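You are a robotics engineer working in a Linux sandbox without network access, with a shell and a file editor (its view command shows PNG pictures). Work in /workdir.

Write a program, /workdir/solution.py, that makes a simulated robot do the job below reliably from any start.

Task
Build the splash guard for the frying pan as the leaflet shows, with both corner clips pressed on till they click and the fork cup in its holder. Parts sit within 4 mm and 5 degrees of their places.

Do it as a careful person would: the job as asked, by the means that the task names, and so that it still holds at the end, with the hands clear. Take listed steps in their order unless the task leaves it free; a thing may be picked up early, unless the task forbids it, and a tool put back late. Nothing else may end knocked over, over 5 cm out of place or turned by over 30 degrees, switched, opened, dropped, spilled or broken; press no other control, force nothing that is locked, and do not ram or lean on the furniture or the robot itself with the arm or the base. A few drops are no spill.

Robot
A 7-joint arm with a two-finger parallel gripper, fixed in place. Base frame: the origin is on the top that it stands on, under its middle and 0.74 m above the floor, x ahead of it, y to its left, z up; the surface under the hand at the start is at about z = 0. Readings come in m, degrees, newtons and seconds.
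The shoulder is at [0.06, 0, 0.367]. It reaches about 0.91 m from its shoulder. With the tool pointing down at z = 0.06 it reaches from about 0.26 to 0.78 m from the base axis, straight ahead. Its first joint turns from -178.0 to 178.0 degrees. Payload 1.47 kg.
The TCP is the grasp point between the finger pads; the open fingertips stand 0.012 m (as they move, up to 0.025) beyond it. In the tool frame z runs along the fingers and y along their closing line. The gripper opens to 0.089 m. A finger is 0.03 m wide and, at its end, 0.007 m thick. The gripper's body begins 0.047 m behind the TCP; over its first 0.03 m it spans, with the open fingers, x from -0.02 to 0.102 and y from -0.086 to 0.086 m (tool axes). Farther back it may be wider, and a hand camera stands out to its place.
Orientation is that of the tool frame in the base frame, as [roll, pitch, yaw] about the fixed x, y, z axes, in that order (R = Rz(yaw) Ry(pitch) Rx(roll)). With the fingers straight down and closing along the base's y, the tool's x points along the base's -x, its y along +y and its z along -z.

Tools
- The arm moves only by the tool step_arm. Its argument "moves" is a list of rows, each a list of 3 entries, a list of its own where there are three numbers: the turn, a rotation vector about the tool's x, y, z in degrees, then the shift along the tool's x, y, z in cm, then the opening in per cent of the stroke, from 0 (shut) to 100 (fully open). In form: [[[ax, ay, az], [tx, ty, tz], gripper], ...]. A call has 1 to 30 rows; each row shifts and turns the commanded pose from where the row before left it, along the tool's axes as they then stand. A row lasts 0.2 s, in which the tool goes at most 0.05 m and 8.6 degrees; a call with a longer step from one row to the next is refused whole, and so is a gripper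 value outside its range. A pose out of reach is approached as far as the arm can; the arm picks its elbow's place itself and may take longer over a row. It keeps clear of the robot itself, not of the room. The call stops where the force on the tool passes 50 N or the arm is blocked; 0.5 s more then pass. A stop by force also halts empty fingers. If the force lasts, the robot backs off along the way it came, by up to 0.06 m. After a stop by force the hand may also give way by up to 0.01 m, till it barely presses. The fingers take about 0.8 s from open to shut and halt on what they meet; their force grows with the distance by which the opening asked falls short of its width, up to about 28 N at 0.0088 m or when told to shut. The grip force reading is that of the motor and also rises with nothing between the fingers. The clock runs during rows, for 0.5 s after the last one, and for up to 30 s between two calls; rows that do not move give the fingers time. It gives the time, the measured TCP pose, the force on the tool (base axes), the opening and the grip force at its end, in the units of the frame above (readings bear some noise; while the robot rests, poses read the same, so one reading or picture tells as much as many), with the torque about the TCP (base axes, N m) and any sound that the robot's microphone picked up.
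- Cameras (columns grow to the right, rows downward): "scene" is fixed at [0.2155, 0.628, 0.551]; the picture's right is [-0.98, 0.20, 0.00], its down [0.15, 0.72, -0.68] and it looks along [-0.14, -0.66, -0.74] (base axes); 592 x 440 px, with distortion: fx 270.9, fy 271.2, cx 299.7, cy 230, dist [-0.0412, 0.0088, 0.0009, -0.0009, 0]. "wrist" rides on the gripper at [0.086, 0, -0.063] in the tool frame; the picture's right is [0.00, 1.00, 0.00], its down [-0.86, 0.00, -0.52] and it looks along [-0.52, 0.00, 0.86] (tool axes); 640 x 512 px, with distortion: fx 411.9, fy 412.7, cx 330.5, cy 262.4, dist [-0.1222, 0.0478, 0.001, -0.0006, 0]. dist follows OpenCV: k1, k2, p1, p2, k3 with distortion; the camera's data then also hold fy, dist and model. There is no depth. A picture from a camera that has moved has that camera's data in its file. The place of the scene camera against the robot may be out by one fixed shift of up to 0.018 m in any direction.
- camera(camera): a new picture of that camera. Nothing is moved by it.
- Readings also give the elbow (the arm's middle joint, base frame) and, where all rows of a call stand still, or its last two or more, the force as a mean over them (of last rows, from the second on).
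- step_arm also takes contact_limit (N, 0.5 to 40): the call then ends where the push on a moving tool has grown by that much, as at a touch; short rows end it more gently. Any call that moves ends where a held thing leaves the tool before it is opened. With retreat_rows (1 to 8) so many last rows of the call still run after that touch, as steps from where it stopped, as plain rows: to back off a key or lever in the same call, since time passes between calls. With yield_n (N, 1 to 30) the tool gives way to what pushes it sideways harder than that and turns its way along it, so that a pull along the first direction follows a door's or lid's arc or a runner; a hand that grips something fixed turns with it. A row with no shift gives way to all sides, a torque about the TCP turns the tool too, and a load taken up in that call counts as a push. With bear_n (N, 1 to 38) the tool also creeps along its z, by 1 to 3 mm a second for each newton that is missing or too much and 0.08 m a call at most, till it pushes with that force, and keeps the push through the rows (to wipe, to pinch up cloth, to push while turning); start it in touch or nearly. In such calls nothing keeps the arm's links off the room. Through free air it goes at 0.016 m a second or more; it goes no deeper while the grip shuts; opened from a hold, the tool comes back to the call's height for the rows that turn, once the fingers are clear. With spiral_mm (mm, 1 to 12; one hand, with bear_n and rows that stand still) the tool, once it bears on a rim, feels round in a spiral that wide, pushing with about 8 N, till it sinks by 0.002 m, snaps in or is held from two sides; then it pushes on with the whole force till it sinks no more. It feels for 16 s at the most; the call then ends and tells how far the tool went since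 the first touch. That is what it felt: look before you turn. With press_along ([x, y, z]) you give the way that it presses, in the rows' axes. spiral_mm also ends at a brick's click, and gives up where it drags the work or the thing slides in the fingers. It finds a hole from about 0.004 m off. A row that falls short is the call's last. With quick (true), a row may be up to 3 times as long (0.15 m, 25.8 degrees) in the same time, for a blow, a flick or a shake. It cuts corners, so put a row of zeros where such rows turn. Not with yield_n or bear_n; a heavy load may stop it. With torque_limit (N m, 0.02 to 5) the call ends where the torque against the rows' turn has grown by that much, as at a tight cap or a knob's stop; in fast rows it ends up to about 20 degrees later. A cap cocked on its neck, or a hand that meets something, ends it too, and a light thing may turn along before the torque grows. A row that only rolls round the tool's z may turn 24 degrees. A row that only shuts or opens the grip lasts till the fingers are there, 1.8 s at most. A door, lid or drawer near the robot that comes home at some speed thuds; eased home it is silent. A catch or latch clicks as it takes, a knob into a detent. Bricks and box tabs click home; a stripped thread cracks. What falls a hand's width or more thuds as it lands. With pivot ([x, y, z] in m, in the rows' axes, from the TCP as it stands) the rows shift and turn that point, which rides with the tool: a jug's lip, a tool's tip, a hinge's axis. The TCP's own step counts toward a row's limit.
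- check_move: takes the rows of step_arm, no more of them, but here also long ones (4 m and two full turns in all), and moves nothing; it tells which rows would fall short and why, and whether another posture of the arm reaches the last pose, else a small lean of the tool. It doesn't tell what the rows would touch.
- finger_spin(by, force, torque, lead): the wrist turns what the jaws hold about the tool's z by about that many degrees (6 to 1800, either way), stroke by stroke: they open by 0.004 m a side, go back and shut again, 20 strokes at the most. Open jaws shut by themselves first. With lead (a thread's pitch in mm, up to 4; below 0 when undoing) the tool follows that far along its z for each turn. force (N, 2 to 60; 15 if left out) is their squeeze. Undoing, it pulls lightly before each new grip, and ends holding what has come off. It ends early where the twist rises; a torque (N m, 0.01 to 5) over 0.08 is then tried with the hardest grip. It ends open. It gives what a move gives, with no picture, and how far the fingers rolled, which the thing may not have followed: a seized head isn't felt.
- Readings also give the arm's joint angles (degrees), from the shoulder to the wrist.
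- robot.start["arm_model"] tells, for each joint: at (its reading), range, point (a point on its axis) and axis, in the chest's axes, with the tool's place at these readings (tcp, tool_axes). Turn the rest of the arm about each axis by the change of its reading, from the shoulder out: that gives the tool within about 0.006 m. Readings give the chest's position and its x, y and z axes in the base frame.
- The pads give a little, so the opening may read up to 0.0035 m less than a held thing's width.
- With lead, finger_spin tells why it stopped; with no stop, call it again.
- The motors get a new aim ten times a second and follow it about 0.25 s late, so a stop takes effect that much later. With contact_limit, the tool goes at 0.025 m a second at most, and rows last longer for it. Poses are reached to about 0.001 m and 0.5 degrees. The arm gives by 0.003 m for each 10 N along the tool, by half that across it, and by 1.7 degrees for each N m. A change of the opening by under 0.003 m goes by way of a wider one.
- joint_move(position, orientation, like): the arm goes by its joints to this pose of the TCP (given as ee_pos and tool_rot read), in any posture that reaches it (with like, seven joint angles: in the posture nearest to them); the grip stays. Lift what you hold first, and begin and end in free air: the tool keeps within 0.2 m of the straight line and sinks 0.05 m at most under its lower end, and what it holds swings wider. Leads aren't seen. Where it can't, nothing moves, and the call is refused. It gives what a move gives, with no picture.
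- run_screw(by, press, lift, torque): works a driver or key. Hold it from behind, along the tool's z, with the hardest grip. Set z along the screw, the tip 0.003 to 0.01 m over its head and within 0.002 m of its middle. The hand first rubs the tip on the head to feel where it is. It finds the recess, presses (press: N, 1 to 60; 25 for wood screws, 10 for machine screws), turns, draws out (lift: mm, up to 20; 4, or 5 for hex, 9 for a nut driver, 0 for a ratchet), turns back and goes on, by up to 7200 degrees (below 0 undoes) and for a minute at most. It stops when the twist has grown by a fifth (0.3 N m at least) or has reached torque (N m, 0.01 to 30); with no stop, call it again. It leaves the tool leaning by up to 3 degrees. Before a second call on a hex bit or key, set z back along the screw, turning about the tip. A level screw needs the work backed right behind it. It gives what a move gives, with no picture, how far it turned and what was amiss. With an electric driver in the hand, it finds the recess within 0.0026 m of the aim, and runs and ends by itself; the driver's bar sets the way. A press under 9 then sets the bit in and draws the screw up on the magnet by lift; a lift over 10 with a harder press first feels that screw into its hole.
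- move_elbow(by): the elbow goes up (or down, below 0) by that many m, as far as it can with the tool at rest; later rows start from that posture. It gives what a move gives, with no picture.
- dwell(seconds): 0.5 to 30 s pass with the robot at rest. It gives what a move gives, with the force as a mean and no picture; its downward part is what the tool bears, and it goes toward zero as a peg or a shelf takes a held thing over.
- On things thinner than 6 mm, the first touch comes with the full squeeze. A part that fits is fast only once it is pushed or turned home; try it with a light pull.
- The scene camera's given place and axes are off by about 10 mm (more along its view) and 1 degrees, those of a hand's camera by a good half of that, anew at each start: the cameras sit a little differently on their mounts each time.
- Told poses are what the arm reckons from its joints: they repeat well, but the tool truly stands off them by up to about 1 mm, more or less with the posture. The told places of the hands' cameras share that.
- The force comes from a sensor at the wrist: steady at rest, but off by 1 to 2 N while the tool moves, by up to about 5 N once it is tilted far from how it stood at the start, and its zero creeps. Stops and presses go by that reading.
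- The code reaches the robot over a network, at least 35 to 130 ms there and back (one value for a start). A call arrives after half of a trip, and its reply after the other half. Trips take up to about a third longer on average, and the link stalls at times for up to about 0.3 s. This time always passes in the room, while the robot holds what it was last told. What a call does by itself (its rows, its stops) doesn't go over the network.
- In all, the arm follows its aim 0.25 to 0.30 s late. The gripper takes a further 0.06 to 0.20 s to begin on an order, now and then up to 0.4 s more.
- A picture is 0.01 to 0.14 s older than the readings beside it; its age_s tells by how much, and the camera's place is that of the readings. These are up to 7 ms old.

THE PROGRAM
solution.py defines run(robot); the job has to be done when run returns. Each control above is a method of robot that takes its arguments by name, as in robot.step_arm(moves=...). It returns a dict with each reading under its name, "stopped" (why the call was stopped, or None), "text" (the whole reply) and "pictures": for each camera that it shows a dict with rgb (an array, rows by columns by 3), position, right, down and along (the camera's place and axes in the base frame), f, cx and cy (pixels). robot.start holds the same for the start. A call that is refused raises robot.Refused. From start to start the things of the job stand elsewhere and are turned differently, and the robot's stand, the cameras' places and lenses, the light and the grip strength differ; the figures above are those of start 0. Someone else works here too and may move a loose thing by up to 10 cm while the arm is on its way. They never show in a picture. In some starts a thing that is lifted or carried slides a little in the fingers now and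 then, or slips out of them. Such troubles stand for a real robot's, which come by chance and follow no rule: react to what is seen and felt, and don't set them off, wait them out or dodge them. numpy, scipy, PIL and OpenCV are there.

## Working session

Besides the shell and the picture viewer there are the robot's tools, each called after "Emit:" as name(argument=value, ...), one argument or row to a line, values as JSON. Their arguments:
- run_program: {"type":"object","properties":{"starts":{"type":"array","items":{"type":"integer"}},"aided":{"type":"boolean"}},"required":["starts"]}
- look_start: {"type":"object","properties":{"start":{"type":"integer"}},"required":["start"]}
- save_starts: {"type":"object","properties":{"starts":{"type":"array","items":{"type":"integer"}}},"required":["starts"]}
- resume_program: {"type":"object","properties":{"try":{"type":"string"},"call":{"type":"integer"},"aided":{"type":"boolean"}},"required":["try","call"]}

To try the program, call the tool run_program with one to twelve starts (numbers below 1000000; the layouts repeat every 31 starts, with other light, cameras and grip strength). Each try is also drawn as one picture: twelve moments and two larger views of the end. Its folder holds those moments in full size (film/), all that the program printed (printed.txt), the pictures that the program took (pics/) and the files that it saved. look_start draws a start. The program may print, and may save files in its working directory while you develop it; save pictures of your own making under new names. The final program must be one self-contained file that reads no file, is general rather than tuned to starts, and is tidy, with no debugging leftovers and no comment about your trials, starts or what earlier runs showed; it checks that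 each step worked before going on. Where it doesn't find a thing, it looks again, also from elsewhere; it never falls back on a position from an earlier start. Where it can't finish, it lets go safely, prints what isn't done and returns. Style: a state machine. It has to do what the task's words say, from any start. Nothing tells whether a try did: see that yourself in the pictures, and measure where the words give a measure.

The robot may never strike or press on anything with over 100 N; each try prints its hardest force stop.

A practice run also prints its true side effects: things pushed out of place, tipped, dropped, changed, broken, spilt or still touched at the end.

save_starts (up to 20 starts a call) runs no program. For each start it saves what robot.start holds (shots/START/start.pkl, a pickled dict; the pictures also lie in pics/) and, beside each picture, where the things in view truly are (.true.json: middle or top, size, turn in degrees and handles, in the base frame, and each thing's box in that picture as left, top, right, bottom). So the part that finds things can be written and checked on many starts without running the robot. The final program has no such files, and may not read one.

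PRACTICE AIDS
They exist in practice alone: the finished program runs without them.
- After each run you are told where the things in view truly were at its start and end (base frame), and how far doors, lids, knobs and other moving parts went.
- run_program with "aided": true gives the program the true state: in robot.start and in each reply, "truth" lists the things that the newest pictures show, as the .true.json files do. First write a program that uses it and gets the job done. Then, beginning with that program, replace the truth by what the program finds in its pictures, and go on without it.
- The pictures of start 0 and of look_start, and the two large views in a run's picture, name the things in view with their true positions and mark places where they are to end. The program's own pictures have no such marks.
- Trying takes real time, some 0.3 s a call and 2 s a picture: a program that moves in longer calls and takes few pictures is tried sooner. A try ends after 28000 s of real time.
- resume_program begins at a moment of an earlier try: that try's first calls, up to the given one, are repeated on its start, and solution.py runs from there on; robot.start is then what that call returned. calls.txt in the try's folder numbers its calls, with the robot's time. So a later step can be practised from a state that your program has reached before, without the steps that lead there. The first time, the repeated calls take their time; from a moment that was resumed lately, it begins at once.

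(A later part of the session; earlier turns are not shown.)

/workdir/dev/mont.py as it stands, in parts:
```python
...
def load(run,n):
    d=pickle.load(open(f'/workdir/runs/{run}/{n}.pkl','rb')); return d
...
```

```bash
cd /workdir; cat src/g_machine.py dev/harness.py dev/off.py
```

```text
# ------------------------------------------------------------------------- state machine

ROSTER = {FOOT: 1, RACK: 1, MAT: 1, LEAFLET: 1, WIDE: 1, WING: 2, CUP: 1, CLIP: 2}
UNSEEN = [Thing(Shape([box((-0.2, 0.7), (-0.5, 1.0), (0, 0.27))], 0.1), Pose())]
FOOT_MIDDLE = np.array([0.0925, 0.0277, 0.03])
# Points to look at, with the camera's heading, that between them cover the counter.
TOUR = [(np.array([x, y, 0.03]), heading) for x, y, heading in (
    (0.33, 0.26, 180), (0.30, 0.60, 150), (0.20, 0.55, 330), (0.34, -0.07, 270),
    (0.34, -0.07, 180), (0.33, 0.26, 90), (0.45, 0.45, 220), (0.30, 0.70, 250),
    (0.22, 0.35, 20), (0.30, -0.25, 140))]
RETRIES = ((0, 0), (0, 0), (0.004, 0), (-0.004, 0), (0, 0.003), (0, -0.003))
PATIENCE = 8            # setbacks that are put up with in one step


class Mishap(Setback):
    """A part has slipped or been moved: the way in which it was tried is not at fault."""


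class Builder:
    """Each state is a method that does one thing, checks it and returns the next state."""

    def __init__(self, robot):
        self.arm, self.refused = Arm(robot), robot.Refused
        self.things = []        # the foot, the boards, the leaflet and the loose parts
        self.built = []         # the steps that are done
        self.clicked = set()
        self.views = []         # the pictures since anything last moved
        self.failed = []        # poses of the hand from which something went wrong
        self.setbacks = Counter()
        self.step = self.transfer = self.stop = self.held = self.last_seen = None
        self.seat_at = None     # where in the foot's frame the carried part goes, if it does

    def run(self):
        state = self.survey
        while state:
            try:
                state = state()
            except (Setback, self.refused) as setback:
                print(f"{state.__name__}: {setback}")
                self.setbacks[self.step] += 1
                if self.stop and not isinstance(setback, Mishap):
                    self.failed.append(self.stop.top)
                if state == self.give_up:
                    break
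                state = self.recover if self.setbacks[self.step] < PATIENCE else self.give_up
        undone = [step.name for step in STEPS if step not in self.built]
        print("Not done: " + ", ".join(undone) if undone else "The splash guard is built.")

    # What is known

    def loose(self, shape):
        return [thing for thing in self.things if thing.shape is shape]

    @property
    def foot(self):
        return next((thing.pose for thing in self.loose(FOOT)), None)

    def known(self, but=None):
        """All that stands on the counter, but for one thing or step."""
        built = [Thing(step.shape, self.foot * step.place) for step in self.built
                 if self.foot and step is not but]
        return [thing for thing in self.things if thing is not but] + built

    def replace(self, thing, by):
        self.things = [other for other in self.things if other is not thing] + [by] * bool(by)

    def observe(self, view):
        """Brings the known things in line with a new picture."""
        self.views.append(view)
        for thing in self.things:
            now = confirmed(thing, view, self.known(but=thing))
            if now is not thing:
                self.replace(thing, now)
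                self.views = [view]
        return view

    def look(self, target, heading, distance=0.42):
        obstacles = self.known() if self.foot and self.loose(LEAFLET) else UNSEEN
        return self.observe(self.arm.look(target, distance, heading, obstacles))

    def find_missing(self, views):
        def missing(shape):
            return ROSTER[shape] - len(self.loose(shape)) - sum(
                step.shape is shape for step in self.built)

        for shape in ROSTER:
            while missing(shape) > 0:
                found = FINDERS[shape](views, self.known())
                if not found or missing(found.shape) <= 0:
                    break
                self.things.append(found)

    def follow_foot(self, views, held=()):
        """Fits the foot anew, if the pictures show enough of it."""
        foot, = self.loose(FOOT)
        others = self.known(but=foot) + list(held)
        if sum(len(view.outline(FOOT, foot.pose, others)[0]) for view in views) > 150:
            self.replace(foot, believed(FOOT, *best_fit(FOOT, [foot.pose], views, FLAT / 8, others),
                                        0.5))
            if not self.foot:
                raise Setback("the foot is not where it was")

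    def at_place(self, step, views):
        """The step's part as it stands at its place, and whether it is seated there."""
        place = self.foot * step.place
        part = near_place(step.shape, place, views, self.known(but=step))
        if not part:
            return None, False
        off = place.inverse() * part.pose
        angle = off.tilt if step.shape is CUP else length(turn_of(off.R))
        return part, length(off.p) < 0.004 and angle < 5

    def holding(self):
        return (self.held is not None and self.arm.opening == 0
                and abs(self.arm.width / HANDLING[self.held.shape].width - 1) < 0.6
                and abs(self.arm.width - HANDLING[self.held.shape].width) < 0.004)

    def check_hold(self):
        if not self.holding():
            raise Mishap(f"{self.step.name} has slipped out of the fingers")

    # Moves that several states share

    def rise(self, height):
        self.arm.line(self.arm.aim.at_height(max(height, self.arm.aim.p[2])))

    def lower(self, goal, force):
        """Lowers the tool a little past goal, till it touches; gives its height over goal."""
        self.arm.line(goal.shifted(-0.006 * UP), contact_limit=force)
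        if "snap" in str(self.arm.reading.get("heard")):
            self.clicked.add(self.step)
        return self.arm.tool.p[2] - goal.p[2]

    def let_go(self):
        self.arm.set_opening(HANDLING[self.held.shape].opening)
        self.held, self.views = None, []
        self.rise(self.stop.top.p[2])

    def put_down(self, stop):
        """Sets the held part down at a stop that the hand is over, and lets go."""
        goal = stop.pose * self.held.pose.inverse()
        self.stop, self.last_seen = stop, stop.pose.p
        self.arm.move(goal.at_height(self.arm.aim.p[2]))
        self.lower(goal, 4)
        self.let_go()

    # The states

    def survey(self):
        """Finds the foot, calibrates the camera on it and finds the other things."""
        self.rise(0.35)
        self.arm.mount, views = Pose(), []
        for target, heading in TOUR:
            views.append(self.arm.look(target, 0.48, heading, UNSEEN))
            foot = find_foot(views[-1:], [])
            if foot:
                break
        else:
            raise Setback("the foot is nowhere to be seen")
        middle = foot.pose(FOOT_MIDDLE)
        for target, heading in [(middle, 100), *TOUR[1:3], (middle, 0), (middle, 270), *TOUR[3:5]]:
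            views.append(self.arm.look(target, 0.44, heading, UNSEEN))
        pose, mount = calibrate(level(*foot.pose.p[:2], 0, foot.pose.yaw), views)
        if support(FOOT, pose, views) < SURE:
            raise Setback("the pictures of the foot do not agree")
        self.arm.mount, self.things = mount, [Thing(FOOT, pose)]
        self.find_missing(views)
        return self.choose

    def choose(self):
        """Takes up the leaflet's next step."""
        self.transfer = self.stop = None
        self.step = next((step for step in STEPS if step not in self.built), None)
        if not self.step:
            return self.inspect
        return self.plan if self.foot and self.loose(self.step.shape) else self.search

    def search(self):
        """Looks for the step's part where it was last, at its place and all over."""
        self.arm.set_opening(STROKE)
        points = [] if self.last_seen is None else [self.last_seen]
        points += [self.foot(self.step.place.p)] if self.foot else []
        near = [(point, bearing(point - SHOULDER) + aside) for point in points
                for aside in (135, 225)]
        for number, (target, heading) in enumerate(near + TOUR):
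            self.look(target, heading)
            if number % 2:
                self.find_missing(self.views[-3:])
                if self.foot and self.loose(self.step.shape):
                    return self.plan
                part, seated = self.at_place(self.step, self.views[-3:]) if self.foot else (None, 0)
                if part:
                    return self.accept(part, seated)
        raise Setback(f"{self.step.name} is nowhere to be seen")

    def accept(self, part, seated):
        """The state that follows once the step's part has been seen at its place."""
        off = (self.foot * self.step.place).inverse() * part.pose
        if part.shape is CLIP and not (seated and self.step in self.clicked) and (
                length(off.p[:2]) < 0.005 and off.p[2] < 0.011 and off.tilt < 15):
            return self.press
        if seated:
            self.built.append(self.step)
            self.last_seen = None
        else:
            self.things.append(part)
        return self.choose

    def plan(self):
        """Chooses the part, the grip and, if it cannot go there at once, a stop on the way."""
        for cup in self.loose(self.step.shape):
            if cup.shape is CUP and cup.pose.tilt > 45:
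                views = [self.look(cup.pose.p, bearing(cup.pose.R[:, 2]) + end, 0.36)
                         for end in (0, 180)]
                self.replace(cup, Thing(CUP, mouth_first(cup.pose, views))
                             if cup in self.things else None)
        if not (self.foot and self.loose(self.step.shape)):
            return self.search
        place = self.foot * self.step.place
        planners = [(Planner(self.arm, self.known(but=thing), self.failed), thing)
                    for thing in self.loose(self.step.shape)]
        direct = list(filter(None, (planner.direct(thing, place) for planner, thing in planners)))
        options = direct or filter(None, (planner.detour(thing, place) for planner, thing in planners))
        self.transfer = min(options, key=lambda transfer: transfer.cost, default=None)
        if not self.transfer:
            raise Setback(f"there is no grip that brings {self.step.name} to its place")
        self.seat_at = self.foot.inverse() * self.transfer.place.pose if direct else None
        return self.approach

    def approach(self):
        """Goes over the part and looks whether it still stands as planned."""
        thing, grip, self.stop = self.transfer[:3]
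        how, self.last_seen = HANDLING[thing.shape], thing.pose.p
        self.arm.travel(self.stop.joints, self.known())
        self.arm.opening = how.opening
        hover = min((self.stop.pose * grip).p[2] + how.hover, self.stop.top.p[2])
        self.arm.move(self.stop.top.at_height(hover))
        view, others = self.arm.view(), self.known(but=thing)
        seen = refitted(Thing(thing.shape, self.stop.pose), view, others)
        if not seen or length(seen.pose.p - thing.pose.p) > 0.01:
            self.replace(thing, None)
            self.views = []
            raise Mishap(f"{self.step.name} is not where it was")
        self.stop = self.stop._replace(pose=seen.pose)
        self.transfer = self.transfer._replace(pick=self.stop)
        return self.grip

    def grip(self):
        """Goes down round the part and shuts the fingers on it."""
        thing, grip = self.transfer[:2]
        goal = self.stop.pose * grip
        self.replace(thing, None)
        self.views = []
        self.arm.line(goal, contact_limit=4)
        if length(self.arm.tool.p - goal.p) > 0.004:
            raise Setback("the hand met something on its way down")
        self.arm.set_opening(0)
        self.held = Thing(thing.shape, Pose(self.arm.tool.local(self.stop.pose.p) * [1, 0, 1],
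                                            grip.R.T))
        if not self.holding():
            raise Setback(f"the fingers shut to {self.arm.width} m, not on {self.step.name}")
        return self.carry

    def carry(self):
        """Lifts the part straight up and takes it over the place where it is put down."""
        self.arm.line(self.arm.aim.at_height(self.stop.top.p[2]), 0.1)
        self.check_hold()
        self.stop = self.transfer.place
        self.arm.travel(self.stop.joints, self.known(), self.held)
        self.check_hold()
        return self.seat if self.seat_at else self.park

    def park(self):
        """Sets the part down on a free spot, to be gripped anew."""
        self.held = in_hand(self.held, self.arm.view())
        self.put_down(self.stop)
        self.setbacks[self.step] += 1
        return self.choose if self.setbacks[self.step] < PATIENCE else self.give_up

    def seat(self):
        """Lowers the part into its place till it bears there; a clip, till it clicks."""
        shape, clear = self.held.shape, self.arm.aim.p[2]
        for x, y in RETRIES:
            view = self.arm.view()
            self.check_hold()
            if shape in (CLIP, CUP):
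                self.held = in_hand(self.held, view)
            self.follow_foot([view], [Thing(shape, view.tool * self.held.pose)])
            place = self.foot * self.seat_at * Pose([x, y, 0])
            goal, self.last_seen = place * self.held.pose.inverse(), place.p
            past_wide = self.foot.R[:, 0] * (0.005 if shape is WING else 0)
            self.arm.move(goal.at_height(clear).shifted(past_wide))
            if shape is not WING or not self.arm.line(goal.shifted(0.062 * UP), contact_limit=5):
                gap = self.lower(goal, 10 if shape is CLIP else 5)
                if shape is CLIP and self.step not in self.clicked and gap < 0.008:
                    gap = self.lower(goal, 20)
                self.check_hold()
                if -0.005 < gap < (0.008 if shape in (CLIP, CUP) else 0.014):
                    self.let_go()
                    return self.check
            self.check_hold()
            self.rise(clear)
        raise Setback(f"{self.step.name} does not go into its place")

    def check(self):
        """Looks whether the part that was let go of sits in its place."""
        view = self.arm.view()
        self.views = [view]
        part, seated = self.at_place(self.step, [view])
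        if not seated:
            raise Setback(f"{self.step.name} is not seen in its place")
        return self.accept(part, seated)

    def press(self):
        """Presses a clip that sits on its corner home, with the fingers shut."""
        place = self.foot * self.step.place
        planner = Planner(self.arm, self.known(), self.failed)
        grip, self.stop = min(
            ((grip, stop) for pitch in (0, 15, 30)
             for grip in [Pose([0, 0, CLIP_HEIGHT / 2], pointing_down(0, pitch))
                          * Pose([0, 0, -tip_reach(0)])]
             for stop in planner.stops_at(CLIP, place, grip)),
            key=lambda option: option[1].cost, default=(None, None))
        if not grip:
            raise Setback(f"{self.step.name} cannot be reached")
        self.arm.travel(self.stop.joints, self.known())
        self.arm.set_opening(0)
        gap = self.lower(self.stop.pose * grip, 25)
        self.rise(self.stop.top.p[2])
        self.arm.set_opening(HANDLING[CLIP].opening)
        self.last_seen = place.p
        if gap > 0.002:
            raise Setback(f"{self.step.name} does not go home")
        self.clicked.add(self.step)
        return self.check

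    def inspect(self):
        """Looks at the finished guard from three sides and measures each part's place."""
        self.arm.set_opening(STROKE)
        middle = self.foot(FOOT_MIDDLE + 0.07 * UP)
        views = [self.look(middle, bearing(middle - SHOULDER) + aside, 0.4)
                 for aside in (270, 180, 90)]
        self.follow_foot(views)
        astray = [step for step in STEPS if not self.at_place(step, views)[1]]
        self.built = [step for step in STEPS if step not in astray]
        if any(step.shape in (WIDE, WING) for step in astray):
            return self.give_up
        if astray:
            raise Setback(f"{astray[0].name} is not in its place")
        return None

    def recover(self):
        """Frees the hand: puts back what it holds, or else opens and rises."""
        if self.holding():
            self.rise(self.transfer.pick.top.p[2])
            self.arm.travel(self.transfer.pick.joints, self.known(), self.held)
            self.put_down(self.transfer.pick)
        elif self.stop:
            if self.held:
                self.last_seen = self.arm.tool.at_height(0.05).p
            self.held = None
            self.arm.set_opening(max(self.arm.opening, self.arm.width + 0.012,
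                                     HANDLING[self.step.shape].opening))
            self.rise(self.stop.top.p[2])
        return self.choose if self.step or self.things else self.survey

    def give_up(self):
        """Lowers what the hand still holds till it rests, lets go and rises."""
        if self.holding():
            self.arm.line(self.arm.aim.at_height(0.02), contact_limit=3)
            self.arm.set_opening(HANDLING[self.held.shape].opening)
        elif self.arm.opening == 0:
            self.arm.set_opening(self.arm.width + 0.012)
        self.rise(0.33)


def run(robot):
    Builder(robot).run()


# ---- development harness
import pickle, time, traceback
np.set_printoptions(precision=3, suppress=True, linewidth=200)
LOG = {"n": 0, "truth": [], "views": []}
_view = Arm.view
def view_logged(self):
    robot = self.robot
    class Spy:
        def __getattr__(s, k): return getattr(robot, k)
        def camera(s, **k):
            r = robot.camera(**k); LOG["reply"] = r; return r
    self.robot = Spy()
    try: v = _view(self)
    finally: self.robot = robot
    r = LOG["reply"]; LOG["truth"] = r.get("truth", []); v.name = "v%02d" % LOG["n"]; LOG["n"] += 1
    pic = dict(r["pictures"]["wrist"])
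    pickle.dump({"pictures": {"wrist": pic}, "truth": LOG["truth"], "skew": self.skew, "mount": (self.mount.p, self.mount.R), "tag": LOG.get("state"),
                 "arm": {k: x for k, x in self.reading.items() if k not in ("pictures", "truth")}}, open(v.name + ".pkl", "wb"))
    return v
Arm.view = view_logged

NAMES={FOOT:'splash guard foot',RACK:'slotted panel board',MAT:'teal clip board',LEAFLET:'splash guard leaflet',WIDE:'wide guard panel',WING:'guard wing',CLIP:'corner clip',CUP:'fork cup'}
def log(*a):
    with open('log.txt','a') as f: print(*a,file=f)
def terr(shape,pose):
    T=[t for t in LOG['truth'] if t['name']==NAMES[shape]]
    if not T or pose is None: return ''
    c=pose([.0925,.0277,.033]) if shape is FOOT else pose.p
    t=min(T,key=lambda t:length(np.array(t['centre'])-c)); e=(np.array(t['centre'])-c)*1000
    return 'true-est[%.1f %.1f %.1f] tilt %.0f/%d'%(*e,pose.tilt,t['tilt'])
def traced(name):
    f=getattr(Builder,name)
    def g(self):
        LOG['state']=name; r=self.arm.reading
        log('%6.1f %-8s v%02d'%(r['clock'],name,LOG['n']),self.step.name if self.step else '')
        try: out=f(self)
        except Exception as e:
            log('   !!',type(e).__name__,e,self.arm.reading['ee_pos'],self.arm.width); 
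            if not isinstance(e,(Setback,self.refused)): log(traceback.format_exc())
            raise
        if name=='survey': log('   mount',self.arm.mount.p*1000,turn_of(self.arm.mount.R),'skew',self.arm.skew*1000,[NAMES[t.shape].split()[-2 if t.shape in(RACK,MAT) else -1] for t in self.things])
        if name=='plan' and self.transfer:
            t=self.transfer; ln=lambda st:round(angle_between(st.top.R[:,2],-UP))
            log('   from',t.pick.pose.p,'tilt',round(t.pick.pose.tilt),'to',t.place.pose.p,'lean',ln(t.pick),ln(t.place),'cost',round(t.cost),'' if self.seat_at else 'PARK')
        if name=='approach': log('   moved',(self.stop.pose.p-self.transfer.thing.pose.p)*1000,terr(self.step.shape,self.stop.pose))
        if name=='grip': log('   width',self.arm.width,'held',(self.held.pose.p-self.transfer.grip.inverse().p)*1000)
        return out
    g.__name__=name; setattr(Builder,name,g)
for _n in 'survey search plan approach grip carry park seat check press inspect recover give_up'.split(): traced(_n)
_lower=Builder.lower
def lower(self,goal,force):
    gap=_lower(self,goal,force); r=self.arm.reading
    log('   lower gap %.1f'%(gap*1000),'xy',(self.arm.tool.p-goal.p)[:2]*1000,'F',r['ft_force'],r.get('heard',''),(r['stopped'] or 'no stop')[:45]); return gap
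Builder.lower=lower
_ff=Builder.follow_foot
def follow_foot(self,views,held=()):
    old=self.foot; _ff(self,views,held)
    log('   foot',(self.foot.p-old.p)[:2]*1000,round(self.foot.yaw-old.yaw,2),terr(FOOT,self.foot),*[('held',(self.held.pose.p-self.transfer.grip.inverse().p)*1000,turn_of(self.held.pose.R@self.transfer.grip.R),terr(*h)) for h in held])
Builder.follow_foot=follow_foot
_ap=Builder.at_place
def at_place(self,step,views):
    part,ok=_ap(self,step,views)
    if part:
        off=(self.foot*step.place).inverse()*part.pose
        log('   at_place',step.name,ok,off.p*1000,turn_of(off.R).round(1),'%.2f'%support(step.shape,part.pose,views,self.known(but=step)),terr(*part))
    else: log('   at_place',step.name,'none')
    return part,ok
Builder.at_place=at_place
_conf=confirmed
def confirmed(thing,view,others):
    now=_conf(thing,view,others)
    if now is not thing: log('   confirmed',view.name,NAMES[thing.shape],thing.pose.p,None if now is None else (now.pose.p-thing.pose.p)*1000)
    return now
for _s,_f in list(FINDERS.items()):
    def _g(views,known,_f=_f,_s=_s):
        t=_f(views,known)
        if LOG['state']!='survey' or not t: log('   find',NAMES[_s],None if not t else (NAMES[t.shape],t.pose.p,round(t.pose.tilt),round(support(*t,views,known),2),terr(*t)))
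        return t
    FINDERS[_s]=_g
import pickle,glob,os,time,sys
for f in sorted(glob.glob('/workdir/src/[a-y]_*.py')): exec(compile(open(f).read(),f,'exec'))
np.set_printoptions(precision=2,suppress=True,linewidth=200)
def ld(run,n,mount=Pose(),skew=np.zeros(3)):
    d=pickle.load(open(f'/workdir/runs/{run}/{n}.pkl','rb')); p=d['pictures']['wrist']; skew=d.get('skew',skew)
    if mount is None: mount=Pose(*d['mount'])
    told=Pose(p['position']-skew,Rotation.from_matrix(np.array([p['right'],p['down'],p['along']]).T).as_matrix())
    v=View(p,told,mount,d['arm']['gripper_width']); v.rgb=p['rgb']; v.truth=d.get('truth',[]); v.name=n; v.tag=d.get('tag'); v.arm=d['arm']; return v
def tr(views,name):
    out={}
    for v in views:
        for t in v.truth:
            if t['name']==name: out[tuple(t['centre'])]=t
    return list(out.values())
def overlay(v,items,scale=1.5,gamma=.7,others=()):
    im=cv2.resize((255*(v.rgb[:,:,::-1]/255.)**gamma).astype(np.uint8),None,fx=scale,fy=scale,interpolation=cv2.INTER_CUBIC)
    for shape,pose in items:
        if pose is None: continue
        P,px,n=v.outline(shape,pose,others)
        if len(P)==0: continue
        ok=v.nearest_edges(px,n,1.5)[1]
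        for q,o in zip(np.round((px+.5)*scale-.5).astype(int),ok): cv2.circle(im,(int(q[0]),int(q[1])),1,(0,255,0) if o else (255,0,255),-1)
    cv2.putText(im,v.name,(5,25),0,.8,(0,255,255),2)
    return im
def tile(ims,cols,out='/workdir/pics/o.png'):
    ims=list(ims)
    while len(ims)%cols: ims.append(ims[0]*0)
    cv2.imwrite(out,np.vstack([np.hstack(ims[i:i+cols]) for i in range(0,len(ims),cols)]))
```

```bash
cd /workdir; for s in 5 3; do echo == $s; cat runs/011_start$s/log.txt | cut -c1-230; done
```

```text
== 5
   0.0 survey   v00 
   mount [ 2.39  -1.334 -2.963] [-0.008  0.567  0.361] skew [-0.7   -0.889 -0.3  ] ['foot', 'panel', 'clip', 'leaflet', 'panel', 'wing', 'wing', 'cup', 'clip', 'clip']
  38.2 plan     v08 the wide panel
   from [ 0.324 -0.032  0.084] tilt 2 to [0.205 0.293 0.091] lean 2 0 cost 21 
  38.2 approach v08 the wide panel
   moved [ 4.863  3.861 -0.106] true-est[-5.6 -3.5 -1.2] tilt 0/2
  57.6 grip     v09 the wide panel
   width 0.0028 held [ 0.127 -0.    -0.218]
  65.4 carry    v09 the wide panel
  70.6 seat     v09 the wide panel
   foot [-0.805 -0.386] 0.07 true-est[-0.1 0.7 0.0] tilt 0/0 ('held', array([ 0.127, -0.   , -0.218]), array([0., 0., 0.]), 'true-est[-0.3 -5.7 -1.3] tilt 0/0')
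   lower gap 26.6 xy [0.464 0.594] F [0.2, 0.2, -1.1]  stopped in row 8: the force on the tool chang
   foot [0.35  0.101] -0.07 true-est[-0.5 0.7 0.0] tilt 0/0 ('held', array([ 0.127, -0.   , -0.218]), array([0., 0., 0.]), 'true-est[0.3 -6.1 -1.2] tilt 0/1')
   lower gap 24.8 xy [0.314 0.193] F [0.3, 0.2, -1.3]  stopped in row 9: the force on the tool chang
   foot [-0.1    0.201] -0.05 true-est[-0.4 0.6 0.0] tilt 0/0 ('held', array([ 0.127, -0.   , -0.218]), array([0., 0., 0.]), 'true-est[-0.0 -7.4 -1.0] tilt 0/4')
   lower gap 15.2 xy [0.375 0.191] F [0.1, 0.9, 2.6]  stopped in row 9: the force on the tool chang
   foot [-0.008 -0.102] 0.05 true-est[-0.4 0.6 0.0] tilt 0/0 ('held', array([ 0.127, -0.   , -0.218]), array([0., 0., 0.]), 'true-est[-0.5 -8.6 -0.5] tilt 0/6')
   lower gap 14.6 xy [0.864 0.894] F [0.0, 0.3, 0.7]  stopped in row 9: the force on the tool chang
   foot [-0.127 -0.056] 0.04 true-est[-0.2 0.6 0.0] tilt 0/0 ('held', array([ 0.127, -0.   , -0.218]), array([0., 0., 0.]), 'true-est[-0.3 -8.6 -0.5] tilt 0/6')
   lower gap 14.9 xy [-0.851 -0.184] F [-1.6, -0.3, 0.6]  stopped in row 9: the force on the tool chang
   foot [-0.03  -0.112] -0.04 true-est[-0.2 0.8 0.0] tilt 0/0 ('held', array([ 0.127, -0.   , -0.218]), array([0., 0., 0.]), 'true-est[-0.0 -9.2 -0.1] tilt 0/6')
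   lower gap 14.9 xy [0.979 0.394] F [2.9, 0.2, 0.5]  stopped in row 9: the force on the tool chang
   !! Setback the wide panel does not go into its place [0.2013, 0.2922, 0.3352] 0.0028
 146.8 recover  v15 the wide panel
   lower gap 13.0 xy [ 0.019 -0.328] F [0.4, -0.4, -1.6]  stopped in row 9: the force on the tool chang
 163.3 search   v15 the wide panel
   confirmed v16 slotted panel board [ 0.321  0.02  -0.   ] [ 0.008  3.853 -0.   ]
   find wide guard panel ('wide guard panel', array([ 0.317, -0.031,  0.083]), 0, np.float64(0.9), 'true-est[0.3 0.0 0.1] tilt 0/0')
 172.0 plan     v17 the wide panel
   from [ 0.317 -0.031  0.083] tilt 0 to [0.204 0.293 0.091] lean 0 0 cost 26 
 172.0 approach v17 the wide panel
   moved [-0.06   1.812 -0.   ] true-est[0.4 -1.8 0.1] tilt 0/0
 176.9 grip     v18 the wide panel
   width 0.0028 held [ 0.152 -0.    -0.338]
 184.9 carry    v18 the wide panel
 191.8 seat     v18 the wide panel
   foot [0.465 0.51 ] -0.01 true-est[-0.7 0.3 0.0] tilt 0/0 ('held', array([ 0.152, -0.   , -0.338]), array([0., 0., 0.]), 'true-est[-0.5 0.0 -0.2] tilt 0/0')
   lower gap 0.1 xy [0.317 0.773] F [0.1, 0.1, 0.6]  stopped in row 10: the force on the tool chan
 206.6 check    v19 the wide panel
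   at_place the wide panel True [-0.094 -0.421  0.032] [0.3 0.  0.1] 0.83 true-est[-0.9 1.0 -0.0] tilt 0/0
 207.7 plan     v20 the wing by the holder
   from [0.317 0.077 0.084] tilt 2 to [0.3   0.429 0.091] lean 2 0 cost 20 
 207.7 approach v20 the wing by the holder
   moved [ 0.117  2.371 -0.057] true-est[-0.1 -0.8 -0.8] tilt 0/0
 214.3 grip     v21 the wing by the holder
   width 0.0028 held [ 0.303 -0.    -0.354]
 222.0 carry    v21 the wing by the holder
 227.4 seat     v21 the wing by the holder
   foot [0.171 0.053] 0.13 true-est[-0.8 0.0 0.0] tilt 0/0 ('held', array([ 0.303, -0.   , -0.354]), array([0., 0., 0.]), 'true-est[-1.1 -0.2 -1.0] tilt 0/0')
   lower gap 0.8 xy [ 0.451 -0.326] F [0.5, 0.2, 0.2]  stopped in row 4: the force on the tool chang
 243.9 check    v22 the wing by the holder
   at_place the wing by the holder True [0.19  0.358 0.043] [-0.1  0.   0.1] 0.97 true-est[-0.6 -0.7 -0.0] tilt 0/0
 245.1 plan     v23 the other wing
   from [0.32  0.022 0.084] tilt 2 to [0.303 0.159 0.091] lean 2 0 cost 5 
 245.1 approach v23 the other wing
   moved [ 5.175  2.31  -0.062] true-est[-5.6 -0.5 -0.8] tilt 1/0
 250.2 grip     v24 the other wing
   width 0.0028 held [ 0.586  0.    -0.672]
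 258.0 carry    v24 the other wing
 262.4 seat     v24 the other wing
   foot [-0.214  0.287] -0.0 true-est[-0.6 -0.3 0.0] tilt 0/0 ('held', array([ 0.586,  0.   , -0.672]), array([0., 0., 0.]), 'true-est[-5.8 -0.2 -1.6] tilt 0/0')
   lower gap 2.2 xy [2.564 0.075] F [0.8, 0.6, 0.0]  stopped in row 4: the force on the tool chang
 278.1 check    v25 the other wing
   at_place the other wing True [ 0.276 -0.545  0.038] [-0.4  0.  -0.1] 0.96 true-est[-1.9 -0.1 -0.0] tilt 0/0
 279.2 plan     v26 the clip by the holder
   from [0.471 0.462 0.012] tilt 0 to [0.203 0.428 0.164] lean 0 0 cost 21 
 279.2 approach v26 the clip by the holder
   moved [-0.737  0.153  0.   ] true-est[0.4 -0.6 -0.0] tilt 0/0
 285.1 grip     v27 the clip by the holder
   width 0.03 held [-0.006 -0.     0.552]
 291.0 carry    v27 the clip by the holder
 295.8 seat     v27 the clip by the holder
   foot [-0.204  0.021] -0.1 true-est[-0.4 -0.1 0.0] tilt 0/0 ('held', array([ 0.075, -0.949, -0.663]), array([ 0.017,  0.045, -0.021]), 'true-est[0.3 -1.4 -1.2] tilt 0/0')
   lower gap 1.3 xy [0.261 1.213] F [0.2, -0.4, 1.2] snap stopped in row 4: the force on the tool chang
 304.4 check    v28 the clip by the holder
   at_place the clip by the holder True [1.282 1.026 3.172] [-0.   0.2  0.4] 0.85 true-est[-1.1 -0.5 -3.2] tilt 0/0
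 305.6 plan     v29 the other clip
   from [0.163 0.638 0.012] tilt 0 to [0.206 0.158 0.164] lean 0 0 cost 25 
 305.6 approach v29 the other clip
   moved [-1.06  -0.419  0.   ] true-est[0.7 0.2 -0.0] tilt 0/0
 310.9 grip     v30 the other clip
   width 0.0304 held [ 0.032 -0.    -0.647]
 317.0 carry    v30 the other clip
 322.8 seat     v30 the other clip
   foot [-0.323  0.424] -0.03 true-est[-0.1 -0.5 0.0] tilt 0/0 ('held', array([ 0.794, -0.762, -2.289]), array([-0.002,  0.066,  0.01 ]), 'true-est[0.5 -1.0 -1.7] tilt 0/0')
   lower gap 1.6 xy [0.552 0.303] F [0.3, -0.3, 1.0] snap stopped in row 4: the force on the tool chang
 331.6 check    v31 the other clip
   at_place the other clip True [ 0.782 -0.225  3.646] [0.1 0.1 0.3] 0.85 true-est[-1.1 -0.7 -3.6] tilt 0/0
 332.7 plan     v32 the fork cup
   from [0.386 0.608 0.051] tilt 0 to [0.337 0.474 0.052] lean 0 0 cost 7 
 332.7 approach v32 the fork cup
   moved [ 0.777 -1.746  0.   ] true-est[-1.3 1.8 0.5] tilt 0/0
 339.6 grip     v33 the fork cup
   !! Setback the fingers shut to 0.0 m, not on the fork cup [0.3858, 0.6064, 0.0832] 0.0
 346.4 recover  v33 the fork cup
 350.9 search   v33 the fork cup
   find fork cup ('fork cup', array([0.322, 0.586, 0.051]), 0, np.float64(0.96), 'true-est[-0.8 -0.1 0.5] tilt 0/0')
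 361.4 plan     v35 the fork cup
   from [0.322 0.586 0.051] tilt 0 to [0.337 0.474 0.052] lean 0 0 cost 3 
 361.4 approach v35 the fork cup
   moved [ 0.368 -1.597  0.   ] true-est[-1.2 1.5 0.5] tilt 0/0
 366.4 grip     v36 the fork cup
   width 0.0476 held [ 0.44  -0.    -0.342]
 372.9 carry    v36 the fork cup
 377.2 seat     v36 the fork cup
   foot [ 0.168 -1.718] -0.06 true-est[-0.3 1.3 0.0] tilt 0/0 ('held', array([ 1.01 , -1.054, -1.367]), array([ 0.027,  0.109, -0.   ]), 'true-est[0.8 1.9 -1.2] tilt 0/0')
   lower gap 1.0 xy [ 0.435 -0.449] F [0.3, 0.1, 0.2]  stopped in row 10: the force on the tool chan
 392.6 check    v37 the fork cup
   at_place the fork cup True [ 0.639 -0.039  0.248] [-0.   0.2 -0. ] 0.98 true-est[0.5 1.5 0.3] tilt 0/0
 393.8 inspect  v38 
   foot [0.678 0.901] 0.12 true-est[-0.9 0.2 0.0] tilt 0/0
   at_place the wide panel True [-0.765  0.043  1.01 ] [ 0.1  0.  -0.1] 0.98 true-est[-0.7 0.7 -1.0] tilt 0/0
   at_place the wing by the holder True [ 0.085 -0.047  0.77 ] [0.3 0.1 0.1] 0.89 true-est[0.2 -0.1 -0.8] tilt 0/0
   at_place the other wing True [-0.38  -0.202  0.218] [-0.2 -0.2  0. ] 0.89 true-est[-0.4 0.1 -0.2] tilt 0/0
   at_place the clip by the holder True [ 0.178 -0.06   1.141] [-0.2  0.  -0.2] 0.86 true-est[-0.4 0.0 -1.1] tilt 0/0
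   at_place the other clip True [-0.289  0.72   2.118] [-0.1 -0.1 -0.4] 0.82 true-est[-1.0 -0.8 -2.1] tilt 0/0
   at_place the fork cup True [ 0.633 -0.554  0.603] [ 0.   0.1 -0. ] 0.89 true-est[0.2 0.9 -0.1] tilt 0/0
== 3
   0.0 survey   v00 
   mount [ 0.192  0.613 -2.221] [-0.567  0.415 -0.019] skew [ 0.7  -0.55  0.2 ] ['foot', 'panel', 'clip', 'leaflet', 'wing', 'panel', 'wing', 'cup', 'clip', 'clip']
  39.4 plan     v08 the wide panel
   from [ 0.272 -0.183  0.083] tilt 2 to [0.172 0.157 0.091] lean 15 15 cost 54 
  39.4 approach v08 the wide panel
   moved [-5.148  1.054 -0.039] true-est[6.9 -0.9 0.1] tilt 1/2
  62.2 grip     v09 the wide panel
   width 0.0028 held [-0.159 -0.     0.079]
  70.5 carry    v09 the wide panel
  76.2 seat     v09 the wide panel
   foot [-1.122  0.846] -0.26 true-est[1.2 -0.2 0.0] tilt 0/0 ('held', array([-0.159, -0.   ,  0.079]), array([0., 0., 0.]), 'true-est[-0.4 6.8 0.7] tilt 0/0')
   lower gap 29.3 xy [0.056 0.366] F [1.3, 0.3, -0.9]  stopped in row 8: the force on the tool chang
   foot [ 0.357 -0.215] 0.03 true-est[0.9 -0.1 0.0] tilt 0/0 ('held', array([-0.159, -0.   ,  0.079]), array([0., 0., 0.]), 'true-est[0.1 7.4 1.3] tilt 0/1')
   lower gap 13.2 xy [-0.102 -0.618] F [0.6, -0.1, -0.8]  stopped in row 9: the force on the tool chang
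 103.0 check    v11 the wide panel
   at_place the wide panel True [ 0.106 -0.063  0.062] [ 0.4 -0.   0.2] 0.98 true-est[1.2 9.9 14.9] tilt 0/6
 104.2 plan     v12 the wing by the holder
   from [ 0.27  -0.128  0.083] tilt 2 to [0.263 0.296 0.091] lean 2 0 cost 44 
 104.2 approach v12 the wing by the holder
   moved [ 5.279 -2.309  0.088] true-est[-3.8 1.2 0.3] tilt 2/0
 111.7 grip     v13 the wing by the holder
   width 0.0028 held [-0.418  0.    -0.59 ]
 119.6 carry    v13 the wing by the holder
 124.8 seat     v13 the wing by the holder
   foot [ 0.684 -0.645] 0.22 true-est[0.3 0.2 0.0] tilt 0/0 ('held', array([-0.418,  0.   , -0.59 ]), array([0., 0., 0.]), 'true-est[-3.5 0.2 0.2] tilt 0/0')
   lower gap 0.3 xy [2.26  0.022] F [1.6, 0.0, 0.9]  stopped in row 4: the force on the tool chang
 141.2 check    v14 the wing by the holder
   at_place the wing by the holder True [ 0.188 -0.463  0.045] [-0.4  0.   0.1] 1.00 true-est[-1.5 1.3 -0.0] tilt 0/0
 142.3 plan     v15 the other wing
   !! Setback there is no grip that brings the other wing to its place [0.2645, 0.2958, 0.3358] 0.026
 142.3 recover  v15 the other wing
 142.3 plan     v15 the other wing
   !! Setback there is no grip that brings the other wing to its place [0.2645, 0.2958, 0.3358] 0.026
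 142.3 recover  v15 the other wing
 142.3 plan     v15 the other wing
   !! Setback there is no grip that brings the other wing to its place [0.2645, 0.2958, 0.3358] 0.026
 142.3 recover  v15 the other wing
 142.3 plan     v15 the other wing
   !! Setback there is no grip that brings the other wing to its place [0.2645, 0.2958, 0.3358] 0.026
 142.3 recover  v15 the other wing
 142.3 plan     v15 the other wing
   !! Setback there is no grip that brings the other wing to its place [0.2645, 0.2958, 0.3358] 0.026
 142.3 recover  v15 the other wing
 142.3 plan     v15 the other wing
   !! Setback there is no grip that brings the other wing to its place [0.2645, 0.2958, 0.3358] 0.026
 142.3 recover  v15 the other wing
 142.3 plan     v15 the other wing
   !! Setback there is no grip that brings the other wing to its place [0.2645, 0.2958, 0.3358] 0.026
 142.3 recover  v15 the other wing
 142.3 plan     v15 the other wing
   !! Setback there is no grip that brings the other wing to its place [0.2645, 0.2958, 0.3358] 0.026
 142.3 give_up  v15 the other wing
```

```bash
cd /workdir; for s in 0; do echo == $s; cat runs/011_start$s/log.txt | cut -c1-230; done; ls runs/011_start0 | head -80 | tr '\n' ' '
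```

```text
== 0
   0.0 survey   v00 
   mount [ 7.153 -0.676 11.874] [-0.28  -0.007 -0.12 ] skew [-1.311 -0.35  -0.25 ] ['foot', 'panel', 'clip', 'leaflet', 'wing', 'panel', 'wing', 'cup', 'clip', 'clip']
  36.8 plan     v08 the wide panel
   from [ 0.383 -0.115  0.083] tilt 2 to [0.258 0.201 0.091] lean 2 0 cost 20 
  36.8 approach v08 the wide panel
   moved [ 0.287 -0.21   0.01 ] true-est[-0.5 -0.1 0.3] tilt 2/2
  55.8 grip     v09 the wide panel
   width 0.0028 held [ 0.446 -0.     0.271]
  63.5 carry    v09 the wide panel
  68.5 seat     v09 the wide panel
   foot [-0.342 -0.07 ] -0.14 true-est[-0.1 -0.9 -0.0] tilt 0/0 ('held', array([ 0.446, -0.   ,  0.271]), array([0., 0., 0.]), 'true-est[0.1 -1.5 -9.7] tilt 0/0')
   lower gap 8.8 xy [-0.07   0.467] F [-0.4, 0.0, 0.3]  stopped in row 9: the force on the tool chang
  82.9 check    v10 the wide panel
   at_place the wide panel True [-0.04  -0.071  0.041] [ 0.1 -0.   0.1] 0.87 true-est[0.4 -0.3 -0.0] tilt 0/0
  84.0 plan     v11 the wing by the holder
   from [ 0.379 -0.004  0.083] tilt 2 to [0.354 0.336 0.091] lean 2 0 cost 18 
  84.0 approach v11 the wing by the holder
   moved [-0.989 -0.253  0.004] true-est[-0.1 -0.5 -0.2] tilt 2/2
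  90.2 grip     v12 the wing by the holder
   width 0.0028 held [-0.516 -0.     0.101]
  98.0 carry    v12 the wing by the holder
 103.4 seat     v12 the wing by the holder
   foot [ 0.408 -0.371] 0.22 true-est[-0.4 -0.9 -0.0] tilt 0/0 ('held', array([-0.516, -0.   ,  0.101]), array([0., 0., 0.]), 'true-est[-1.0 -0.1 -0.0] tilt 0/0')
   lower gap -0.0 xy [ 0.231 -0.27 ] F [-0.5, -0.3, 1.0]  stopped in row 4: the force on the tool chang
 119.8 check    v13 the wing by the holder
   at_place the wing by the holder True [ 0.149 -0.18   0.035] [ 0.1 -0.  -0. ] 0.86 true-est[-0.4 0.0 -0.0] tilt 0/0
 120.9 plan     v14 the other wing
   from [ 0.381 -0.059  0.083] tilt 2 to [0.355 0.066 0.091] lean 2 0 cost 5 
 120.9 approach v14 the other wing
   moved [-0.594 -0.507  0.003] true-est[0.0 -0.1 0.2] tilt 2/2
 126.0 grip     v15 the other wing
   width 0.0028 held [ 0.913 -0.    -0.213]
 133.9 carry    v15 the other wing
 138.0 seat     v15 the other wing
   foot [0.166 0.305] 0.16 true-est[-0.5 -1.4 -0.0] tilt 0/0 ('held', array([ 0.913, -0.   , -0.213]), array([0., 0., 0.]), 'true-est[-0.5 -0.1 -0.2] tilt 0/0')
   lower gap -0.3 xy [-0.333 -0.741] F [-0.2, -0.6, 0.4]  stopped in row 4: the force on the tool chang
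 153.6 check    v16 the other wing
   at_place the other wing True [ 0.158 -0.268  0.008] [ 0.1 -0.  -0.1] 0.95 true-est[-0.4 -0.5 -0.0] tilt 0/0
 154.7 plan     v17 the clip by the holder
   from [0.218 0.468 0.012] tilt 0 to [0.258 0.336 0.164] lean 0 0 cost 20 
 154.7 approach v17 the clip by the holder
   moved [ 1.624 -1.639  0.   ] true-est[-1.0 1.3 -0.0] tilt 0/0
 160.2 grip     v18 the clip by the holder
   !! Setback the fingers shut to 0.0 m, not on the clip by the holder [0.2196, 0.4663, 0.04] 0.0
 166.3 recover  v18 the clip by the holder
 170.6 plan     v18 the clip by the holder
   from [0.425 0.477 0.02 ] tilt 0 to [0.258 0.336 0.164] lean 0 0 cost 21 
 170.6 approach v18 the clip by the holder
   moved [ 1.467 -2.051  0.   ] true-est[-1.5 1.3 -0.0] tilt 0/0
 175.0 grip     v19 the clip by the holder
   width 0.0301 held [0.522 0.    0.053]
 180.9 carry    v19 the clip by the holder
 185.6 seat     v19 the clip by the holder
   foot [-0.764 -0.619] -0.35 true-est[0.1 -0.2 -0.0] tilt 0/0 ('held', array([ 0.549,  0.735, -0.317]), array([0.018, 0.07 , 0.   ]), 'true-est[-1.0 0.7 -0.4] tilt 0/0')
   lower gap 0.6 xy [1.148 0.421] F [0.5, -0.8, 1.3] snap stopped in row 4: the force on the tool chang
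 194.1 check    v20 the clip by the holder
   at_place the clip by the holder False [1.525 2.173 3.062] [-0.8  0.1  1.6] 0.91 true-est[-1.1 -0.9 -3.1] tilt 1/0
   !! Setback the clip by the holder is not seen in its place [0.2574, 0.3356, 0.2442] 0.0499
 195.2 recover  v21 the clip by the holder
 197.9 search   v21 the clip by the holder
   find corner clip ('corner clip', array([0.153, 0.419, 0.012]), 0, np.float64(0.76), 'true-est[-0.4 0.4 -0.0] tilt 0/0')
   find corner clip ('corner clip', array([0.278, 0.272, 0.012]), 0, np.float64(0.29), 'true-est[-19.7 65.3 152.0] tilt 0/0')
 206.4 plan     v23 the clip by the holder
   from [0.153 0.419 0.012] tilt 0 to [0.258 0.336 0.164] lean 0 0 cost 27 
 206.4 approach v23 the clip by the holder
   moved [ 1.326 -0.769  0.   ] true-est[-1.7 1.2 -0.0] tilt 0/0
 213.2 grip     v24 the clip by the holder
   width 0.0301 held [ 0.307 -0.     0.354]
 219.1 carry    v24 the clip by the holder
 224.0 seat     v24 the clip by the holder
   foot [-0.354 -0.135] -0.24 true-est[0.3 0.3 -0.0] tilt 0/0 ('held', array([0.006, 0.873, 0.439]), array([-0.019,  2.177,  0.039]), 'true-est[0.3 0.9 -0.1] tilt 2/0')
   lower gap 24.3 xy [0.921 0.186] F [0.3, -0.4, 1.6]  stopped in row 3: the force on the tool chang
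   foot [0.106 0.311] 0.01 true-est[0.2 -0.0 -0.0] tilt 0/0 ('held', array([-0.032,  0.884,  0.442]), array([-0.022,  2.171,  0.052]), 'true-est[0.3 1.3 -0.2] tilt 0/2')
   lower gap 24.3 xy [ 0.602 -0.035] F [0.3, -0.7, 1.6]  stopped in row 3: the force on the tool chang
   foot [-0.065  0.095] 0.03 true-est[0.3 -0.2 -0.0] tilt 0/0 ('held', array([0.036, 0.839, 0.347]), array([-0.025,  2.169,  0.063]), 'true-est[-0.2 0.1 -0.2] tilt 0/2')
   lower gap 25.8 xy [0.322 0.994] F [0.1, -0.2, 1.0]  stopped in row 2: the force on the tool chang
   foot [ 0.104 -0.156] 0.11 true-est[0.2 -0.2 -0.0] tilt 0/0 ('held', array([0.119, 0.813, 1.64 ]), array([-0.016,  2.16 ,  0.065]), 'true-est[0.1 0.8 -0.5] tilt 0/2')
   lower gap 24.3 xy [1.327 0.402] F [0.4, -0.6, 1.8]  stopped in row 3: the force on the tool chang
   foot [0.402 0.02 ] 0.0 true-est[-0.2 -0.2 -0.0] tilt 0/0 ('held', array([0.094, 0.794, 1.641]), array([-0.007,  2.154,  0.061]), 'true-est[-0.2 0.9 -0.3] tilt 0/2')
   lower gap 24.4 xy [0.712 0.184] F [0.1, -0.5, 1.8]  stopped in row 3: the force on the tool chang
   foot [-0.755  0.092] -0.12 true-est[0.5 -0.1 -0.0] tilt 0/0 ('held', array([0.049, 0.809, 1.689]), array([0.003, 2.144, 0.059]), 'true-est[0.5 0.8 -0.1] tilt 0/2')
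   lower gap 24.5 xy [0.51  0.675] F [0.3, 0.6, 1.0]  stopped in row 3: the force on the tool chang
   !! Setback the clip by the holder does not go into its place [0.2585, 0.3395, 0.2448] 0.0301
 259.1 recover  v30 the clip by the holder
   lower gap 0.7 xy [0.143 0.318] F [0.2, -0.2, 0.3]  stopped in row 10: the force on the tool chan
 276.3 plan     v30 the clip by the holder
   !! Setback there is no grip that brings the clip by the holder to its place [0.1548, 0.4197, 0.2448] 0.0499
 276.3 recover  v30 the clip by the holder
 276.3 plan     v30 the clip by the holder
   !! Setback there is no grip that brings the clip by the holder to its place [0.1548, 0.4197, 0.2448] 0.0499
 276.3 recover  v30 the clip by the holder
 276.3 plan     v30 the clip by the holder
   !! Setback there is no grip that brings the clip by the holder to its place [0.1548, 0.4197, 0.2448] 0.0499
 276.3 recover  v30 the clip by the holder
 276.3 plan     v30 the clip by the holder
   !! Setback there is no grip that brings the clip by the holder to its place [0.1548, 0.4197, 0.2448] 0.0499
 276.3 recover  v30 the clip by the holder
 276.3 plan     v30 the clip by the holder
   !! Setback there is no grip that brings the clip by the holder to its place [0.1548, 0.4197, 0.2448] 0.0499
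 276.3 give_up  v30 the clip by the holder
calls.txt film film.png log.txt pics printed.txt solution.py v00.pkl v01.pkl v02.pkl v03.pkl v04.pkl v05.pkl v06.pkl v07.pkl v08.pkl v09.pkl v10.pkl v11.pkl v12.pkl v13.pkl v14.pkl v15.pkl v16.pkl v17.pkl v18.pkl v19.pkl v20.pkl v21.pkl v22.pkl v23.pkl v24.pkl v25.pkl v26.pkl v27.pkl v28.pkl v29.pkl 
```

```bash
cd /workdir; cat dev/t3.py; python3 - <<'E'
import pickle
d=pickle.load(open('shots/3/start.pkl','rb'))
m=d['arm_model']
for k in m: print(k,m[k])
E
tail -5 runs/011_start3/calls.txt | cut -c1-300
```

```text
exec(open('/workdir/dev/off.py').read())
import json
def world(s):
    T={}
    for f in glob.glob(f'/workdir/shots/{s}/pics/*.true.json'):
        d=json.load(open(f)); d=d if isinstance(d,list) else d.get('things',d)
        for t in d: T[(t['name'],tuple(t['centre']))]=t
    for f in glob.glob(f'/workdir/runs/0[01][08]_start{s}/[sv]0*.pkl')+glob.glob(f'/workdir/runs/008_start{s}/s[12].pkl'):
        for t in pickle.load(open(f,'rb'))['truth']: T[(t['name'],tuple(t['centre']))]=t
    K=[]
    for t in T.values():
        n=t['name']; x,y,z=t['centre']; yaw=t['yaw']
        if 'foot' in n: foot=level(x,y,0,yaw-90)*Pose([-.0925,-.0277,0]); K.append(Thing(FOOT,foot))
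        elif 'wide' in n: K.append(Thing(WIDE,level(x,y,z,yaw)))
        elif 'wing' in n: K.append(Thing(WING,level(x,y,z,yaw+180)))
        elif 'cup' in n: K.append(Thing(CUP,Pose([x,y,z],turn(z=180)@LYING) if t['tilt']>45 else level(x,y,z,0)))
        elif n=='corner clip': K.append(Thing(CLIP,level(x,y,z,yaw)))
        elif 'slotted' in n: K.append(Thing(RACK,level(x,y,0,yaw-90)))
        elif 'teal' in n: K.append(Thing(MAT,level(x,y,0,yaw-90)))
        elif 'leaflet' in n: K.append(Thing(LEAFLET,level(x,y,0,yaw-90)*Pose([.096,0,0])))
    return foot,K
class A: pass
if __name__=='__main__':
  for s in sys.argv[1:]:
    st=pickle.load(open(f'/workdir/shots/{s}/start.pkl','rb')); arm=A(); arm.chain=Chain(st); arm.joints=np.array([40,-10,0,120,0,60,40.])
    foot,K=world(s); built=[]; out=[]
    for step in STEPS:
        place=foot*step.place
        for hop in range(3):
            t0=time.time(); loose=[t for t in K if t.shape is step.shape]
            opts=[Planner(arm,[k for k in K if k is not t]+built,[]).direct(t,place) for t in loose]
            tr_=min(filter(None,opts),key=lambda t:t.cost,default=None); det=False
            if not tr_: tr_=Planner(arm,[k for k in K if k is not loose[0]]+built,[]).detour(loose[0],place); det=True
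            if not tr_: out.append('NONE'); break
            K=[k for k in K if k is not tr_.thing]; load=Thing(step.shape,tr_.grip.inverse())
            try:
                n0=len(arm.chain.route(arm.joints,tr_.pick.joints,lambda q:arm.chain.room(q,.089,K+built+[tr_.thing])))
                n1=len(arm.chain.route(tr_.pick.joints,tr_.place.joints,lambda q:arm.chain.room(q,HANDLING[step.shape].width,K+built,load)))
            except Setback as e: n0=n1='X'
            arm.joints=tr_.place.joints
            ln=lambda st:angle_between(st.top.R[:,2],-UP)
            out.append('%sc%.0f(%.0f,%.0f)r%s%s %.0fs'%('PARK%s '%tr_.place.pose.p[:2] if det else '',tr_.cost,ln(tr_.pick),ln(tr_.place),n0,n1,time.time()-t0))
            if not det: break
            K.append(Thing(step.shape,tr_.place.pose))
        built.append(Thing(step.shape,place))
    print(s,' | '.join(out),flush=True)
at [88.33, -33.29, -69.62, 132.17, -34.51, 65.22, -141.57]
range [[-175.0, 175.0], [-116.0, 118.0], [-175.0, 175.0], [-3.0, 181.0], [-175.0, 175.0], [-95.0, 178.0], [-175.0, 175.0]]
point [[0.06, 0.0, 0.0], [0.06, 0.0, 0.0], [0.0553, -0.1607, 0.245], [0.1049, -0.1469, 0.255], [0.3969, 0.0284, 0.1692], [0.3969, 0.0284, 0.1692], [0.4564, 0.0755, 0.0722]]
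axis [[0.0, 0.0, 1.0], [-0.9996, 0.0292, 0.0], [-0.016, -0.5486, 0.8359], [-0.3252, 0.7935, 0.5145], [0.7115, 0.5637, -0.4196], [-0.6209, 0.7839, 0.0003], [-0.0007, -0.0001, -1.0]]
slides [False, False, False, False, False, False, False]
tcp [0.4563, 0.0755, -0.0776]
tool_axes [[-1.0, 0.0009, 0.0007], [0.0009, 1.0, -0.0001], [-0.0007, -0.0001, -1.0]]
60 138.7 s step_arm
61 141.2 s step_arm
62 142.3 s dwell
63 142.4 s camera
64 144.3 s step_arm
```

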